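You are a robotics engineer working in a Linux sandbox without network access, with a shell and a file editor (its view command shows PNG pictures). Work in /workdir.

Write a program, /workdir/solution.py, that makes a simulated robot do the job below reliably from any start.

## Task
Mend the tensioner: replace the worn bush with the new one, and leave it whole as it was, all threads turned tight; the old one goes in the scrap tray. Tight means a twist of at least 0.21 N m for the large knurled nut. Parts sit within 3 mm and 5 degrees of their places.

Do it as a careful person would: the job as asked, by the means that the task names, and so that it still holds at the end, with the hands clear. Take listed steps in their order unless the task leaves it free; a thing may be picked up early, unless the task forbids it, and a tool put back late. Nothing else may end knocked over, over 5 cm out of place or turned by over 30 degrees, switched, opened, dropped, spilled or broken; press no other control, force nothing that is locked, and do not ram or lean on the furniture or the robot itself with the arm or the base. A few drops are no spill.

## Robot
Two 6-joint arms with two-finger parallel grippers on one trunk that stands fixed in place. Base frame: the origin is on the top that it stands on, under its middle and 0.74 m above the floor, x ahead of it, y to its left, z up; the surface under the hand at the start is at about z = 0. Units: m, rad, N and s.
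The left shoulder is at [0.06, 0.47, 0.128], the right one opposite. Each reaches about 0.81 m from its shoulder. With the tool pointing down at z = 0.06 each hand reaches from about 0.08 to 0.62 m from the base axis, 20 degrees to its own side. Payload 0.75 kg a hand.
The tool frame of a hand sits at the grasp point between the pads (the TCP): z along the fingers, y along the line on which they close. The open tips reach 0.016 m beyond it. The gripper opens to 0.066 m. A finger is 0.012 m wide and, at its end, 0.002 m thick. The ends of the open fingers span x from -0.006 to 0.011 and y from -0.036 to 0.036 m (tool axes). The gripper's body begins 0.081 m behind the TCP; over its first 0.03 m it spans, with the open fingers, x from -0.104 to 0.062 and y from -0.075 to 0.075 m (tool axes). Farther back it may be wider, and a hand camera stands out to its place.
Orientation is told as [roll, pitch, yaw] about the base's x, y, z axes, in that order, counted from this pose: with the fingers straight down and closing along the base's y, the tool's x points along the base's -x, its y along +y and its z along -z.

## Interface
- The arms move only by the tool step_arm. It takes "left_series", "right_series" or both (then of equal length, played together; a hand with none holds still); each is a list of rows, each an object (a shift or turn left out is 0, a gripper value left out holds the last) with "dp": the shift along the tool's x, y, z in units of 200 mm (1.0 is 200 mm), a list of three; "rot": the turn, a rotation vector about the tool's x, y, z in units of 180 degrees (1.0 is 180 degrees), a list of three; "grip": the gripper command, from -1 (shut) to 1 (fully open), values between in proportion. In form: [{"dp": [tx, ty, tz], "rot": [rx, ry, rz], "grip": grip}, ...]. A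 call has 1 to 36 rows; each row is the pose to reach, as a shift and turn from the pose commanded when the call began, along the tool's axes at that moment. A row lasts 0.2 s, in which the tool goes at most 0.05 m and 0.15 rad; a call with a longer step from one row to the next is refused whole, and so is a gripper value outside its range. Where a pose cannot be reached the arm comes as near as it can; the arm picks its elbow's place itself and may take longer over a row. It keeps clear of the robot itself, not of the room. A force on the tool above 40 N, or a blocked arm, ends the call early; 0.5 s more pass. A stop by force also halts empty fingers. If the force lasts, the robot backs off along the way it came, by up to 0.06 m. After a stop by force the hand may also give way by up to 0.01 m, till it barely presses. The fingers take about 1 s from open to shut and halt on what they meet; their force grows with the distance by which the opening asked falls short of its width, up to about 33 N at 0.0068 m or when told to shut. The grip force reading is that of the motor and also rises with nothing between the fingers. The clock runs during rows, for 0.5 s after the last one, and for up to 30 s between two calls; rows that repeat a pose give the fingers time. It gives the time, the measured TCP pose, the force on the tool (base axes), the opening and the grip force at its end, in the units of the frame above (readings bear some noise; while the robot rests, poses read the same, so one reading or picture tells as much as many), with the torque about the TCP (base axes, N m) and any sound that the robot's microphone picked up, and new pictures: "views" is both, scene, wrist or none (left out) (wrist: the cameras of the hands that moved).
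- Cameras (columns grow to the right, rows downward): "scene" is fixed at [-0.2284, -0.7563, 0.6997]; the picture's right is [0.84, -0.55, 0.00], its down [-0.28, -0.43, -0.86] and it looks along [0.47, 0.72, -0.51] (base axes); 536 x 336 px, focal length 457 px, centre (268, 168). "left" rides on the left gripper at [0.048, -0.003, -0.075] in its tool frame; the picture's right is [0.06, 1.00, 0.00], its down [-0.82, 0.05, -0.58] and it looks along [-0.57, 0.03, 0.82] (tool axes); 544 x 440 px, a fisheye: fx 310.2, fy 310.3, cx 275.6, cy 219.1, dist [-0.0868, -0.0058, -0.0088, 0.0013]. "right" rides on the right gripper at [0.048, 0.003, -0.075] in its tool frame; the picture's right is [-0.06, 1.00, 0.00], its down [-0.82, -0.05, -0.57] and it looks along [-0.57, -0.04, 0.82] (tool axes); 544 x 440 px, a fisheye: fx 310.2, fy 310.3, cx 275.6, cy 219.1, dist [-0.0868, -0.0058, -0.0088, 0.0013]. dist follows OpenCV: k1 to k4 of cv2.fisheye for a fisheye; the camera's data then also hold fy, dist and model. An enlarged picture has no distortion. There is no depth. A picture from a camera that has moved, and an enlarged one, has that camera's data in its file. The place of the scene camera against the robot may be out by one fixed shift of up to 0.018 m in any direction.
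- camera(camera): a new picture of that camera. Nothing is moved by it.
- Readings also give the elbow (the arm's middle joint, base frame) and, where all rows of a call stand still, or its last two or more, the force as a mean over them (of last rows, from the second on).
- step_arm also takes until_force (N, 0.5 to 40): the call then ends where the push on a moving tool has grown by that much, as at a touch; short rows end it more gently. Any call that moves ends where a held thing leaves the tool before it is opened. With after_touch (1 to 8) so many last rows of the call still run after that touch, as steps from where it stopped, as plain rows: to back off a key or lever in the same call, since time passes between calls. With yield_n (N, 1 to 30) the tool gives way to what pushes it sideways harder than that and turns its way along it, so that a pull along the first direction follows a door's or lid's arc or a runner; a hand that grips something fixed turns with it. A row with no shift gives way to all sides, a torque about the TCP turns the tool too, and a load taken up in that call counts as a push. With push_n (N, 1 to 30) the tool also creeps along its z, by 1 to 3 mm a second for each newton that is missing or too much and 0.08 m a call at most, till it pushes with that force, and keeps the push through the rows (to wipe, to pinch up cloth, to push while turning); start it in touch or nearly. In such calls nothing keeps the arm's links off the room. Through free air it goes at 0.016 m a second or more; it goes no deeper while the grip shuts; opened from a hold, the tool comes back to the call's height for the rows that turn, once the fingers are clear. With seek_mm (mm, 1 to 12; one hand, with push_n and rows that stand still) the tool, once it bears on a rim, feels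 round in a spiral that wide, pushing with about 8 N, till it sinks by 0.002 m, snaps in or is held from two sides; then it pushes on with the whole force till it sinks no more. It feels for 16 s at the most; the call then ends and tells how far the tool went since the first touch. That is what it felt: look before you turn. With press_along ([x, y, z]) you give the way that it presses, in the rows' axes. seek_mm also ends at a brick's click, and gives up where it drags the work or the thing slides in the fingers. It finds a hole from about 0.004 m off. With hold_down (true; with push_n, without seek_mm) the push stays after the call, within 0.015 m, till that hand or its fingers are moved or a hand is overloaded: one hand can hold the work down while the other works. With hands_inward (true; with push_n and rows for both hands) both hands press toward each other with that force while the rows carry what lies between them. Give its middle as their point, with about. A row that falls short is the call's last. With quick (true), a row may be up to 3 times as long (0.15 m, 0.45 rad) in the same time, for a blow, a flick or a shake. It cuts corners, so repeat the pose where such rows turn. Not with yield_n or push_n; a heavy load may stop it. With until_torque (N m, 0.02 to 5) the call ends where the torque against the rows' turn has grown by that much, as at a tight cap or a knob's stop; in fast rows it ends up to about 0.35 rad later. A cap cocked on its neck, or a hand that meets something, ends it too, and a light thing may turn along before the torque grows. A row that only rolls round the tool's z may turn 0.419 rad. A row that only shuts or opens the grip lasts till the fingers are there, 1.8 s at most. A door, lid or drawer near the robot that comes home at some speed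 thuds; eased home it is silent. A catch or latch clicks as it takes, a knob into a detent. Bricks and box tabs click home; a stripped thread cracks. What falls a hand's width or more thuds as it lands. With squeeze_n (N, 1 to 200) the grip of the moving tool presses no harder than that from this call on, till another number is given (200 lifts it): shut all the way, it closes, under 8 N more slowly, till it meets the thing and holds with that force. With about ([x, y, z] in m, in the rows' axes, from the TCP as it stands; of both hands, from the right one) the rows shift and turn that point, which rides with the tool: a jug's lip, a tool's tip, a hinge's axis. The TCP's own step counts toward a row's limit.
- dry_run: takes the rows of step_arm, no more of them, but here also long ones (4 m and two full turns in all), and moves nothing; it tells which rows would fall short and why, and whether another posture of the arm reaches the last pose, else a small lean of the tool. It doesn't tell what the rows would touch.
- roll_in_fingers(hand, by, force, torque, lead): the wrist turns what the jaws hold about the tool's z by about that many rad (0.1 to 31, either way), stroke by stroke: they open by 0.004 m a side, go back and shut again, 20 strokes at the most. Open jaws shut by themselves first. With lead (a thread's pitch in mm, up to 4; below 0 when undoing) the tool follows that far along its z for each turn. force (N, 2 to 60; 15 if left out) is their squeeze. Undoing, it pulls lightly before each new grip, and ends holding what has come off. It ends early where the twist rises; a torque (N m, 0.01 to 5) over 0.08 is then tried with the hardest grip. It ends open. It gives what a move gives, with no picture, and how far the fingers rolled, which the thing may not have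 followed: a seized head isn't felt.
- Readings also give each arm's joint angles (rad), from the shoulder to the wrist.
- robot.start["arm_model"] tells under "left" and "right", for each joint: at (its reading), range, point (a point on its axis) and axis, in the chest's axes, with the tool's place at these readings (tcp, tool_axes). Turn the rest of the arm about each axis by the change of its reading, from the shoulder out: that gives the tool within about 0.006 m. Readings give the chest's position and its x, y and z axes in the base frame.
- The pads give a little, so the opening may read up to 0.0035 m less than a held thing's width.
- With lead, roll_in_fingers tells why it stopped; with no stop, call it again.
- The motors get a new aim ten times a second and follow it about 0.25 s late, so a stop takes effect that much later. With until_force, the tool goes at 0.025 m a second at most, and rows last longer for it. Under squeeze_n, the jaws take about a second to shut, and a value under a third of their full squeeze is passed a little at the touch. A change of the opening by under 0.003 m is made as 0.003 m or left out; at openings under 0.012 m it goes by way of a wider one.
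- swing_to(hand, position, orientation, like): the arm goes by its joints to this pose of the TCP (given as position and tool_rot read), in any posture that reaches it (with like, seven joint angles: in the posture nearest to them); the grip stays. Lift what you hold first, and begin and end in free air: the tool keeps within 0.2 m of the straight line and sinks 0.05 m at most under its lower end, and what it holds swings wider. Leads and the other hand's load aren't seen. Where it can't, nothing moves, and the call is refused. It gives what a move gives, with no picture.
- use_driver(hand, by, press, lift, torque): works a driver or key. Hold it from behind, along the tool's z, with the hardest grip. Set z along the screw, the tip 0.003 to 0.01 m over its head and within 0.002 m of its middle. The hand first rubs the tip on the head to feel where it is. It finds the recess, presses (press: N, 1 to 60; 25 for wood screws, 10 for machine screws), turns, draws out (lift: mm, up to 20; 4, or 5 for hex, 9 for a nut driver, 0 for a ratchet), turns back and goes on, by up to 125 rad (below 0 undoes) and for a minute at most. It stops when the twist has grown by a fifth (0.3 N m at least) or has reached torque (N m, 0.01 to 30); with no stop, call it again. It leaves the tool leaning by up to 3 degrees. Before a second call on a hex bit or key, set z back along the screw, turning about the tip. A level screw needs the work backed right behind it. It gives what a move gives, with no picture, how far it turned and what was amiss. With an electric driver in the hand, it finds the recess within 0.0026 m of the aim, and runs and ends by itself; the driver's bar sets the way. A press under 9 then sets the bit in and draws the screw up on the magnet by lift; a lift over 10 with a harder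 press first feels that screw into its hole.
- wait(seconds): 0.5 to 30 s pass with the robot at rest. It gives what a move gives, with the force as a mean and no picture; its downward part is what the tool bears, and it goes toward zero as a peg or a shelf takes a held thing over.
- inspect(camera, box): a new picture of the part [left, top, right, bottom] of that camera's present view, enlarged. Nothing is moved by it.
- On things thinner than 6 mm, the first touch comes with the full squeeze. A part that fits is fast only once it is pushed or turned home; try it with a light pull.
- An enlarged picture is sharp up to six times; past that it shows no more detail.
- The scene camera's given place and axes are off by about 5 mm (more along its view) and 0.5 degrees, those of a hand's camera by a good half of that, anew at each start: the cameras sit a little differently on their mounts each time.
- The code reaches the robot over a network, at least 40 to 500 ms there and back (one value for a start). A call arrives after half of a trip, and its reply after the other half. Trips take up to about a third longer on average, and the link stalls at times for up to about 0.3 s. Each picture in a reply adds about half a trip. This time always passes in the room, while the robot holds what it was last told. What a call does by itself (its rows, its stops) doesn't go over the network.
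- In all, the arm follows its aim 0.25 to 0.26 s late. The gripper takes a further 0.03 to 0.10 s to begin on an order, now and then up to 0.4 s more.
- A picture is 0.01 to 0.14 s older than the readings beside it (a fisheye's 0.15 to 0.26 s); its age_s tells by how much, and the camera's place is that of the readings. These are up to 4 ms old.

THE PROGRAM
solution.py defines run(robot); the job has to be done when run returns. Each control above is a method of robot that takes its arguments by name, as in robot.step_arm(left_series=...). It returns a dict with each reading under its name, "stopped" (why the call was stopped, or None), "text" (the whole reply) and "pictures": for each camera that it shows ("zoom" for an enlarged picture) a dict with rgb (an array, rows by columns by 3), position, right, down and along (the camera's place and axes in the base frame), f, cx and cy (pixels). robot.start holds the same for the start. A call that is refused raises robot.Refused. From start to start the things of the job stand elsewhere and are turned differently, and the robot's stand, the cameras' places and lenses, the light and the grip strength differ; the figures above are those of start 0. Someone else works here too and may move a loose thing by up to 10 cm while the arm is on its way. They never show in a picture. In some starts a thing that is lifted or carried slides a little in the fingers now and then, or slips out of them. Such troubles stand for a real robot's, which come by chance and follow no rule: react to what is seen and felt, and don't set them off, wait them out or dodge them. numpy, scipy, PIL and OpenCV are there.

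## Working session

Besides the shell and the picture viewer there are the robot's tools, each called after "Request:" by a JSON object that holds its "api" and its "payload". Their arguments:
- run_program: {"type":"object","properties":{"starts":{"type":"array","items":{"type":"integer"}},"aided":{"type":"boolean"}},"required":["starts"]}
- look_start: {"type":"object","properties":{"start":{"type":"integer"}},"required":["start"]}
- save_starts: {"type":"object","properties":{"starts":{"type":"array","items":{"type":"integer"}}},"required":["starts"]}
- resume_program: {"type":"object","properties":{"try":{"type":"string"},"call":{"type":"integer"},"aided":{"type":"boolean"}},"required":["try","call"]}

Start 0 reads:
time_s: 0.0
left_position: [0.2584, 0.3292, 0.3451]
left_tool_rot: [0.007, 0.011, 0.0]
left_wrist_force: [-0.5, 0.1, 1.0]
left_torque: [-0.04, 0.06, -0.02]
left_gripper_width: 0.0659
left_grasp_force: 0.1
left_joint angles: [0.616, -0.304, 0.0, 1.489, 0.002, 1.967, 0.616]
left_elbow: [0.0331, 0.489, 0.4322]
right_position: [0.3954, -0.4703, 0.2034]
right_tool_rot: [-0.002, 0.014, 0.003]
right_wrist_force: [0.1, 0.8, 0.5]
right_torque: [-0.01, 0.02, 0.01]
right_gripper_width: 0.0659
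right_grasp_force: 0.1
right_joint angles: [0.0, -0.066, 0.0, 1.731, -0.002, 1.491, -0.003]
right_elbow: [0.1, -0.4698, 0.4311]
chest position: [-0.0001, 0.0, 0.128]
chest axes: [[1.0, 0.0, 0.0], [0.0, 1.0, 0.0], [0.0, 0.0, 1.0]]
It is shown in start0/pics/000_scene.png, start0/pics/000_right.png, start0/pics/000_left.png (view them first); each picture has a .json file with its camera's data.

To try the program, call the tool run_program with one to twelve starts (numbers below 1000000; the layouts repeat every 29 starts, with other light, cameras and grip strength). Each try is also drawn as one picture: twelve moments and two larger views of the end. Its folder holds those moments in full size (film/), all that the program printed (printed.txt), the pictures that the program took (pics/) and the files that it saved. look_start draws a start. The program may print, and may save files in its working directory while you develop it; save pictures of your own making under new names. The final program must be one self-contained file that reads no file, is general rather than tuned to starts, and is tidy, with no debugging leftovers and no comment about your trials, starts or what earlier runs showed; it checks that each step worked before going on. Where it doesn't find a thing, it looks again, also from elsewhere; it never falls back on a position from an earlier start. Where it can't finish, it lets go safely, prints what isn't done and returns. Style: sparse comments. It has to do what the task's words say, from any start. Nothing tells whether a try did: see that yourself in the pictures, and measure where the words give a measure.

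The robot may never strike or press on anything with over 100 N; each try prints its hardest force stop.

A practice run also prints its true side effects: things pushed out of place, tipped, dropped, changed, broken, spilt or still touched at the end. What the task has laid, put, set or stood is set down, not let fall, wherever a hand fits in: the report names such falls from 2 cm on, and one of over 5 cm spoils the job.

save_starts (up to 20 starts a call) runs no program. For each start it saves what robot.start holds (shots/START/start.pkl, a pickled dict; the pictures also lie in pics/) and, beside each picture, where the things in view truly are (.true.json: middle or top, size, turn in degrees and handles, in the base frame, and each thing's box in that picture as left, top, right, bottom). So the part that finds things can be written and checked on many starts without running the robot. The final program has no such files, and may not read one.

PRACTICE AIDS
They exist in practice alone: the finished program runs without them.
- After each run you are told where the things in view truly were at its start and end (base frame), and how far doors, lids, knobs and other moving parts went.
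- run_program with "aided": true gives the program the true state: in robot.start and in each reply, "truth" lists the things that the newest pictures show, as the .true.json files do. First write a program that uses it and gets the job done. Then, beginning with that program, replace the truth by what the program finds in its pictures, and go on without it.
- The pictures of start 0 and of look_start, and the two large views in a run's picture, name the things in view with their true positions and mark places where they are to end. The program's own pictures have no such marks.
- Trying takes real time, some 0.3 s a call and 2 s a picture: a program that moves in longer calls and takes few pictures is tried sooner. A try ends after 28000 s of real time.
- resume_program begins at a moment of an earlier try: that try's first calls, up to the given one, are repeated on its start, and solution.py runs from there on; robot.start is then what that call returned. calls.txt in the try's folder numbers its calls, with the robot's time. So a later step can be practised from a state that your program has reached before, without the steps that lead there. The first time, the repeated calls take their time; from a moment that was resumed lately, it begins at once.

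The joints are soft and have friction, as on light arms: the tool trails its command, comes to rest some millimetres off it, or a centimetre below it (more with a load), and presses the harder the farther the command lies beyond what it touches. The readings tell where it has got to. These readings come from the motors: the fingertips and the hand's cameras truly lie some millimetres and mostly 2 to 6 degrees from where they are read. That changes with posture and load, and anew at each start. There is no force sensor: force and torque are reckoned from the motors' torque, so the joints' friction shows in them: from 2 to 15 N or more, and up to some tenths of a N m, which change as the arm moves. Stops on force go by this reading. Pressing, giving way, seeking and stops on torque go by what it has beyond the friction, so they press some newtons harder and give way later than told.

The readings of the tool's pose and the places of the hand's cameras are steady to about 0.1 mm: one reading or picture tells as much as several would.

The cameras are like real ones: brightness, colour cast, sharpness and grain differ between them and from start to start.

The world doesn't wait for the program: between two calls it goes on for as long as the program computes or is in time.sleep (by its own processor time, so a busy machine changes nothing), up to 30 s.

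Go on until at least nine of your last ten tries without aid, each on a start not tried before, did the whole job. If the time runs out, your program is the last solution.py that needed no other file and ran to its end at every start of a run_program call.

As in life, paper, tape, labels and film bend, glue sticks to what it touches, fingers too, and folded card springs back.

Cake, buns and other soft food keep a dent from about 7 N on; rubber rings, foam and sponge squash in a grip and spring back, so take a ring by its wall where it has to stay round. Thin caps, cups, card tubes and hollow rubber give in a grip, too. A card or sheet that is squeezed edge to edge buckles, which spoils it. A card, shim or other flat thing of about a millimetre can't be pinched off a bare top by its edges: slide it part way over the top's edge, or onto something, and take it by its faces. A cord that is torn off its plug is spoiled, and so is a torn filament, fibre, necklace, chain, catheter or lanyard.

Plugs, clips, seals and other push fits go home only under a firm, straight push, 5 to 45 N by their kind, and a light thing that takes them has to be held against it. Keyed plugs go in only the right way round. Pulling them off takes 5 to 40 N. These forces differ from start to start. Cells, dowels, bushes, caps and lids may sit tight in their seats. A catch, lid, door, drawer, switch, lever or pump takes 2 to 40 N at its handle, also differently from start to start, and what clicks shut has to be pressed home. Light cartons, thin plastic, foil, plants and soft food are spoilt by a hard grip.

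```bash
cd /workdir; ls -laR . | head -50; for f in start0/pics/*.json; do echo $f; cat $f; echo; done; nproc; free -g; python3 -c "import cv2, scipy, numpy; print(cv2.__version__, scipy.__version__, numpy.__version__)"; pip list 2>/dev/null
```

```text
.:
total 16
drwxr-xr-x  4 agent agent 4096 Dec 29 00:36 .
drwxr-xr-x 22 root  root  4096 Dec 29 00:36 ..
drwxr-xr-x  2 agent agent 4096 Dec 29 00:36 pics
drwxr-xr-x  3 agent agent 4096 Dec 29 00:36 start0

./pics:
total 8
drwxr-xr-x 2 agent agent 4096 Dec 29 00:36 .
drwxr-xr-x 4 agent agent 4096 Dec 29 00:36 ..

./start0:
total 12
drwxr-xr-x 3 agent agent 4096 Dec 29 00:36 .
drwxr-xr-x 4 agent agent 4096 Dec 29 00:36 ..
drwxr-xr-x 2 agent agent 4096 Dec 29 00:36 pics

./start0/pics:
total 828
drwxr-xr-x 2 agent agent   4096 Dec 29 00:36 .
drwxr-xr-x 3 agent agent   4096 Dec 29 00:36 ..
-rw-r--r-- 1 agent agent    276 Jan  1  1970 000_left.json
-rw-r--r-- 1 agent agent 313058 Jan  1  1970 000_left.png
-rw-r--r-- 1 agent agent    278 Jan  1  1970 000_right.json
-rw-r--r-- 1 agent agent 242387 Jan  1  1970 000_right.png
-rw-r--r-- 1 agent agent    200 Jan  1  1970 000_scene.json
-rw-r--r-- 1 agent agent 265108 Jan  1  1970 000_scene.png
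start0/pics/000_left.json
{"position": [0.2121, 0.3261, 0.4196], "right": [-0.0594, 0.9982, 0.0071], "down": [0.8217, 0.0448, 0.5681], "along": [0.5668, 0.0396, -0.8229], "f": 310.2, "cx": 275.6, "cy": 219.1, "fy": 310.3, "dist": [-0.0868, -0.0058, -0.0088, 0.0013], "model": "fisheye", "age_s": 0.169}
start0/pics/000_right.json
{"position": [0.3493, -0.4676, 0.2792], "right": [0.0567, 0.9984, -0.003], "down": [0.8243, -0.0451, 0.5643], "along": [0.5633, -0.0345, -0.8255], "f": 310.2, "cx": 275.6, "cy": 219.1, "fy": 310.3, "dist": [-0.0868, -0.0058, -0.0088, 0.0013], "model": "fisheye", "age_s": 0.208}
start0/pics/000_scene.json
{"position": [-0.2284, -0.7563, 0.6997], "right": [0.8366, -0.5478, 0.0], "down": [-0.2808, -0.4289, -0.8586], "along": [0.4703, 0.7183, -0.5126], "f": 457.4, "cx": 268.0, "cy": 168.0, "age_s": 0.031}
2
               total        used        free      shared  buff/cache   available
Mem:               3           0           3           0           0           3
Swap:              0           0           0
4.12.0 1.16.1 2.3.5
```

View /workdir/start0/pics/000_scene.png

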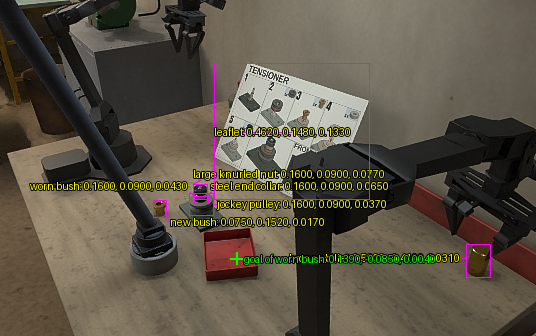

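View /workdir/start0/pics/000_right.png

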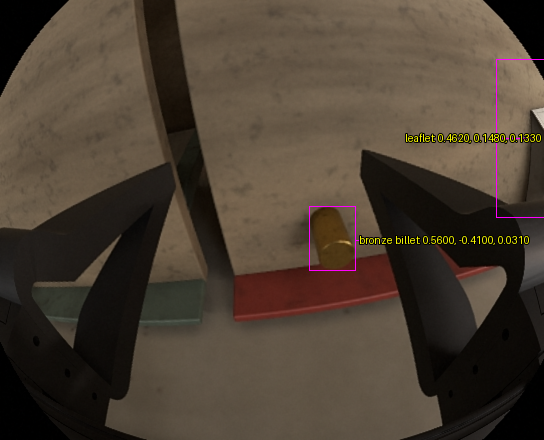

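View /workdir/start0/pics/000_left.png

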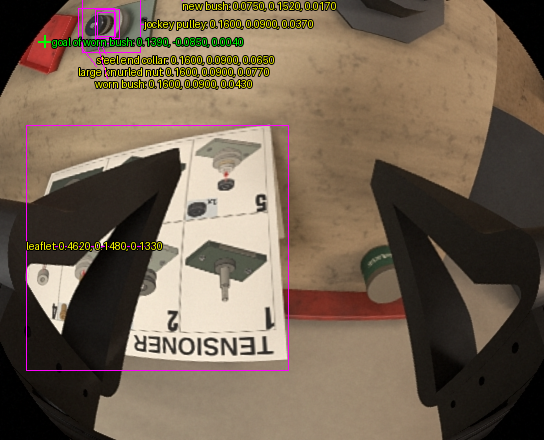

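Request:
{"api": "save_starts", "payload": {"starts": [0,1,2,3,4,5,6,7,8,9,10,11,12,13,14]}}

```text
shots/0: start.pkl, pics/000_scene.true.json, pics/000_right.true.json, pics/000_left.true.json
shots/1: start.pkl, pics/000_scene.true.json, pics/000_right.true.json, pics/000_left.true.json
shots/2: start.pkl, pics/000_scene.true.json, pics/000_right.true.json, pics/000_left.true.json
shots/3: start.pkl, pics/000_scene.true.json, pics/000_right.true.json, pics/000_left.true.json
shots/4: start.pkl, pics/000_scene.true.json, pics/000_right.true.json, pics/000_left.true.json
shots/5: start.pkl, pics/000_scene.true.json, pics/000_right.true.json, pics/000_left.true.json
shots/6: start.pkl, pics/000_scene.true.json, pics/000_right.true.json, pics/000_left.true.json
shots/7: start.pkl, pics/000_scene.true.json, pics/000_right.true.json, pics/000_left.true.json
shots/8: start.pkl, pics/000_scene.true.json, pics/000_right.true.json, pics/000_left.true.json
shots/9: start.pkl, pics/000_scene.true.json, pics/000_right.true.json, pics/000_left.true.json
shots/10: start.pkl, pics/000_scene.true.json, pics/000_right.true.json, pics/000_left.true.json
shots/11: start.pkl, pics/000_scene.true.json, pics/000_right.true.json, pics/000_left.true.json
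shots/12: start.pkl, pics/000_scene.true.json, pics/000_right.true.json, pics/000_left.true.json
shots/13: start.pkl, pics/000_scene.true.json, pics/000_right.true.json, pics/000_left.true.json
shots/14: start.pkl, pics/000_scene.true.json, pics/000_right.true.json, pics/000_left.true.json
```

Request:
{"api": "look_start", "payload": {"start": 1}}

```text
time_s: 0.0
left_position: [0.3483, 0.2309, 0.2473]
left_tool_rot: [0.01, 0.011, -0.002]
left_wrist_force: [-0.4, 0.2, 0.2]
left_torque: [0.0, 0.0, -0.03]
left_gripper_width: 0.0661
left_grasp_force: 0.0
left_joint angles: [0.693, 0.063, 0.0, 1.429, 0.0, 1.663, 0.689]
left_elbow: [0.1201, 0.42, 0.4239]
right_position: [0.3408, -0.0921, 0.2465]
right_tool_rot: [-0.012, 0.008, 0.002]
right_wrist_force: [-0.4, 0.1, 0.4]
right_torque: [-0.04, 0.03, 0.02]
right_gripper_width: 0.0661
right_grasp_force: 0.1
right_joint angles: [0.932, 0.445, 0.0, 0.881, 0.0, 1.831, 0.929]
right_elbow: [0.1689, -0.3229, 0.3728]
chest position: [-0.0, -0.0001, 0.1279]
chest axes: [[1.0, 0.0, 0.0], [0.0, 1.0, 0.0], [0.0, 0.0, 1.0]]
pictures: runs/002_start1/pics/000_scene.png, runs/002_start1/pics/000_right.png, runs/002_start1/pics/000_left.png
```

Request:
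{"api": "save_starts", "payload": {"starts": [15,16,17,18,19,20,21,22,23,24,25,26,27,28]}}

```text
shots/15: start.pkl, pics/000_scene.true.json, pics/000_right.true.json, pics/000_left.true.json
shots/16: start.pkl, pics/000_scene.true.json, pics/000_right.true.json, pics/000_left.true.json
shots/17: start.pkl, pics/000_scene.true.json, pics/000_right.true.json, pics/000_left.true.json
shots/18: start.pkl, pics/000_scene.true.json, pics/000_right.true.json, pics/000_left.true.json
shots/19: start.pkl, pics/000_scene.true.json, pics/000_right.true.json, pics/000_left.true.json
shots/20: start.pkl, pics/000_scene.true.json, pics/000_right.true.json, pics/000_left.true.json
shots/21: start.pkl, pics/000_scene.true.json, pics/000_right.true.json, pics/000_left.true.json
shots/22: start.pkl, pics/000_scene.true.json, pics/000_right.true.json, pics/000_left.true.json
shots/23: start.pkl, pics/000_scene.true.json, pics/000_right.true.json, pics/000_left.true.json
shots/24: start.pkl, pics/000_scene.true.json, pics/000_right.true.json, pics/000_left.true.json
shots/25: start.pkl, pics/000_scene.true.json, pics/000_right.true.json, pics/000_left.true.json
shots/26: start.pkl, pics/000_scene.true.json, pics/000_right.true.json, pics/000_left.true.json
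shots/27: start.pkl, pics/000_scene.true.json, pics/000_right.true.json, pics/000_left.true.json
shots/28: start.pkl, pics/000_scene.true.json, pics/000_right.true.json, pics/000_left.true.json
```

```bash
cd /workdir; ls shots/0 shots/0/pics; cat shots/0/pics/000_scene.true.json; echo; cat shots/0/pics/000_left.true.json; python3 -c "
import pickle
d=pickle.load(open('shots/0/start.pkl','rb'))
for k,v in d.items():
    if k=='pictures':
        for c,p in v.items(): print(c,{a:(b if a!='rgb' else b.shape) for a,b in p.items()})
    else: print(k,repr(v))
"
```

```text
shots/0:
pics
start.pkl

shots/0/pics:
000_left.json
000_left.png
000_left.true.json
000_right.json
000_right.png
000_right.true.json
000_scene.json
000_scene.png
000_scene.true.json
{"time_s": 0.0, "things": [{"name": "jockey pulley", "centre": [0.16, 0.09, 0.037], "size": [0.058, 0.058, 0.026], "yaw": -90.0, "tilt": 0, "foot_top_z": [0.024, 0.05], "box": [189, 193, 213, 215]}, {"name": "new bush", "centre": [0.075, 0.152, 0.017], "size": [0.032, 0.032, 0.033], "yaw": -11.0, "tilt": 0, "foot_top_z": [0.0, 0.033], "box": [153, 200, 166, 217]}, {"name": "steel end collar", "centre": [0.16, 0.09, 0.065], "size": [0.03, 0.03, 0.01], "yaw": -90.0, "tilt": 0, "foot_top_z": [0.06, 0.07], "box": [194, 193, 207, 199]}, {"name": "large knurled nut", "centre": [0.16, 0.09, 0.077], "size": [0.032, 0.032, 0.014], "yaw": -90.0, "tilt": 0, "foot_top_z": [0.07, 0.084], "box": [193, 184, 207, 196]}, {"name": "worn bush", "centre": [0.16, 0.09, 0.043], "size": [0.032, 0.032, 0.033], "yaw": -90.0, "tilt": 0, "foot_top_z": [0.026, 0.059], "box": [194, 196, 208, 203]}, {"name": "scrap tray", "top": [0.139, -0.085, 0.004], "size": [0.124, 0.104], "yaw": -115.0}, {"name": "bronze billet", "centre": [0.56, -0.41, 0.031], "size":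 [0.038, 0.038, 0.062], "yaw": -90.0, "tilt": 0, "foot_top_z": [0.0, 0.062], "box": [466, 244, 490, 277]}, {"name": "leaflet", "centre": [0.462, 0.148, 0.133], "size": [0.42, 0.193, 0.265], "yaw": -77.0, "tilt": 0, "foot_top_z": [0.0, 0.265], "box": [214, 63, 369, 199]}]}
{"time_s": 0.0, "things": [{"name": "jockey pulley", "centre": [0.16, 0.09, 0.037], "size": [0.058, 0.058, 0.026], "yaw": -90.0, "tilt": 0, "foot_top_z": [0.024, 0.05], "box": [82, -4, 140, 52]}, {"name": "new bush", "centre": [0.075, 0.152, 0.017], "size": [0.032, 0.032, 0.033], "yaw": -11.0, "tilt": 0, "foot_top_z": [0.0, 0.033], "box": [139, -43, 178, -15]}, {"name": "steel end collar", "centre": [0.16, 0.09, 0.065], "size": [0.03, 0.03, 0.01], "yaw": -90.0, "tilt": 0, "foot_top_z": [0.06, 0.07], "box": [97, 12, 115, 36]}, {"name": "large knurled nut", "centre": [0.16, 0.09, 0.077], "size": [0.032, 0.032, 0.014], "yaw": -90.0, "tilt": 0, "foot_top_z": [0.07, 0.084], "box": [78, 8, 114, 43]}, {"name": "worn bush", "centre": [0.16, 0.09, 0.043], "size": [0.032, 0.032, 0.033], "yaw": -90.0, "tilt": 0, "foot_top_z": [0.026, 0.059], "box": [95, 9, 119, 38]}, {"name": "scrap tray", "top": [0.139, -0.085, 0.004], "size": [0.124, 0.104], "yaw": -115.0}, {"name": "bronze billet", "centre": [0.56, -0.41, 0.031], "size": [0.038, 0.038, 0.062], "yaw": -90.0, "tilt": 0, "foot_top_z": [0.0, 0.062]}, {"name": "leaflet", "centre": [0.462, 0.148, 0.133], "size": [0.42, 0.193, 0.265], "yaw": -77.0, "tilt": 0, "foot_top_z": [0.0, 0.265], "box": [26, 125, 288, 370]}]}stopped None
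text 'time_s: 0.0\nleft_position: [0.2584, 0.3292, 0.3451]\nleft_tool_rot: [0.007, 0.011, 0.0]\nleft_wrist_force: [-0.5, 0.1, 1.0]\nleft_torque: [-0.04, 0.06, -0.02]\nleft_gripper_width: 0.0659\nleft_grasp_force: 0.1\nleft_joint angles: [0.616, -0.304, 0.0, 1.489, 0.002, 1.967, 0.616]\nleft_elbow: [0.0331, 0.489, 0.4322]\nright_position: [0.3954, -0.4703, 0.2034]\nright_tool_rot: [-0.002, 0.014, 0.003]\nright_wrist_force: [0.1, 0.8, 0.5]\nright_torque: [-0.01, 0.02, 0.01]\nright_gripper_width: 0.0659\nright_grasp_force: 0.1\nright_joint angles: [0.0, -0.066, 0.0, 1.731, -0.002, 1.491, -0.003]\nright_elbow: [0.1, -0.4698, 0.4311]\nchest position: [-0.0001, 0.0, 0.128]\nchest axes: [[1.0, 0.0, 0.0], [0.0, 1.0, 0.0], [0.0, 0.0, 1.0]]'
time_s 0.0
left_position [0.2584, 0.3292, 0.3451]
left_tool_rot [0.007, 0.011, 0.0]
left_wrist_force [-0.5, 0.1, 1.0]
left_torque [-0.04, 0.06, -0.02]
left_gripper_width 0.0659
left_grasp_force 0.1
left_joint angles [0.616, -0.304, 0.0, 1.489, 0.002, 1.967, 0.616]
left_elbow [0.0331, 0.489, 0.4322]
right_position [0.3954, -0.4703, 0.2034]
right_tool_rot [-0.002, 0.014, 0.003]
right_wrist_force [0.1, 0.8, 0.5]
right_torque [-0.01, 0.02, 0.01]
right_gripper_width 0.0659
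right_grasp_force 0.1
right_joint angles [0.0, -0.066, 0.0, 1.731, -0.002, 1.491, -0.003]
right_elbow [0.1, -0.4698, 0.4311]
chest position [-0.0001, 0.0, 0.128]
chest axes [[1.0, 0.0, 0.0], [0.0, 1.0, 0.0], [0.0, 0.0, 1.0]]
scene {'position': array([-0.2284, -0.7563,  0.6997]), 'right': array([ 0.8366, -0.5478,  0.    ]), 'down': array([-0.2808, -0.4289, -0.8586]), 'along': array([ 0.4703,  0.7183, -0.5126]), 'f': 457.4, 'cx': 268.0, 'cy': 168.0, 'age_s': 0.031, 'rgb': (336, 536, 3)}
right {'position': array([ 0.3493, -0.4676,  0.2792]), 'right': array([ 0.0567,  0.9984, -0.003 ]), 'down': array([ 0.8243, -0.0451,  0.5643]), 'along': array([ 0.5633, -0.0345, -0.8255]), 'f': 310.2, 'cx': 275.6, 'cy': 219.1, 'fy': 310.3, 'dist': array([-0.0868, -0.0058, -0.0088,  0.0013]), 'model': 'fisheye', 'age_s': 0.208, 'rgb': (440, 544, 3)}
left {'position': array([0.2121, 0.3261, 0.4196]), 'right': array([-0.0594,  0.9982,  0.0071]), 'down': array([0.8217, 0.0448, 0.5681]), 'along': array([ 0.5668,  0.0396, -0.8229]), 'f': 310.2, 'cx': 275.6, 'cy': 219.1, 'fy': 310.3, 'dist': array([-0.0868, -0.0058, -0.0088,  0.0013]), 'model': 'fisheye', 'age_s': 0.169, 'rgb': (440, 544, 3)}
arm_model {'left': {'at': [0.61697, -0.30281, 0.00017, 1.48877, 0.00105, 1.96768, 0.61628], 'range': [[-3.05433, 3.05433], [-1.81514, 1.22173], [0.0, 0.0], [0.03491, 3.10669], [-3.05433, 3.05433], [-1.8326, 2.19911], [-3.05433, 3.05433]], 'point': [[0.06, 0.47, -0.048], [0.06, 0.47, 0.0], [0.06, 0.47, 0.0], [0.0334, 0.4889, 0.3041], [0.1846, 0.3816, 0.3792], [0.2602, 0.328, 0.4168], [0.2591, 0.3287, 0.312]], 'axis': [[0.0, 0.0, -1.0], [0.5785, 0.8157, 0.0], [0.0, 0.0, 0.0], [0.5785, 0.8157, 0.0], [-0.756, 0.5362, -0.3754], [0.5788, 0.8154, -0.001], [0.0104, -0.0062, 0.9999]], 'slides': [False, False, False, False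, False, False, False], 'tcp': [0.2582, 0.3293, 0.217], 'tool_axes': [[-1.0, 0.0003, 0.0096], [0.0003, 1.0, 0.0062], [-0.0096, 0.0062, -0.9999]]}, 'right': {'at': [0.00035, -0.06597, 0.0, 1.73154, -0.00227, 1.49086, -0.00332], 'range': [[-3.05433, 3.05433], [-1.81514, 1.22173], [0.0, 0.0], [0.03491, 3.10669], [-3.05433, 3.05433], [-1.8326, 2.19911], [-3.05433, 3.05433]], 'point': [[0.06, -0.47, -0.048], [0.06, -0.47, 0.0], [0.06, -0.47, 0.0], [0.0997, -0.47, 0.3033], [0.2988, -0.4699, 0.2844], [0.3983, -0.4699, 0.2749], [0.3967, -0.4701, 0.1702]], 'axis': [[0.0, 0.0, 1.0], [-0.0004, 1.0, 0.0], [0.0, 0.0, 0.0], [-0.0004, 1.0, 0.0], [0.9955, 0.0004, -0.0947], [-0.0006, 1.0, -0.0023], [-0.0149, -0.0023, -0.9999]], 'slides': [False, False, False, False, False, False, False], 'tcp': [0.3954, -0.4703, 0.0752], 'tool_axes': [[-0.9999, -0.0031, 0.0141], [-0.0031, 1.0, -0.0023], [-0.0141, -0.0023, -0.9999]]}}
```

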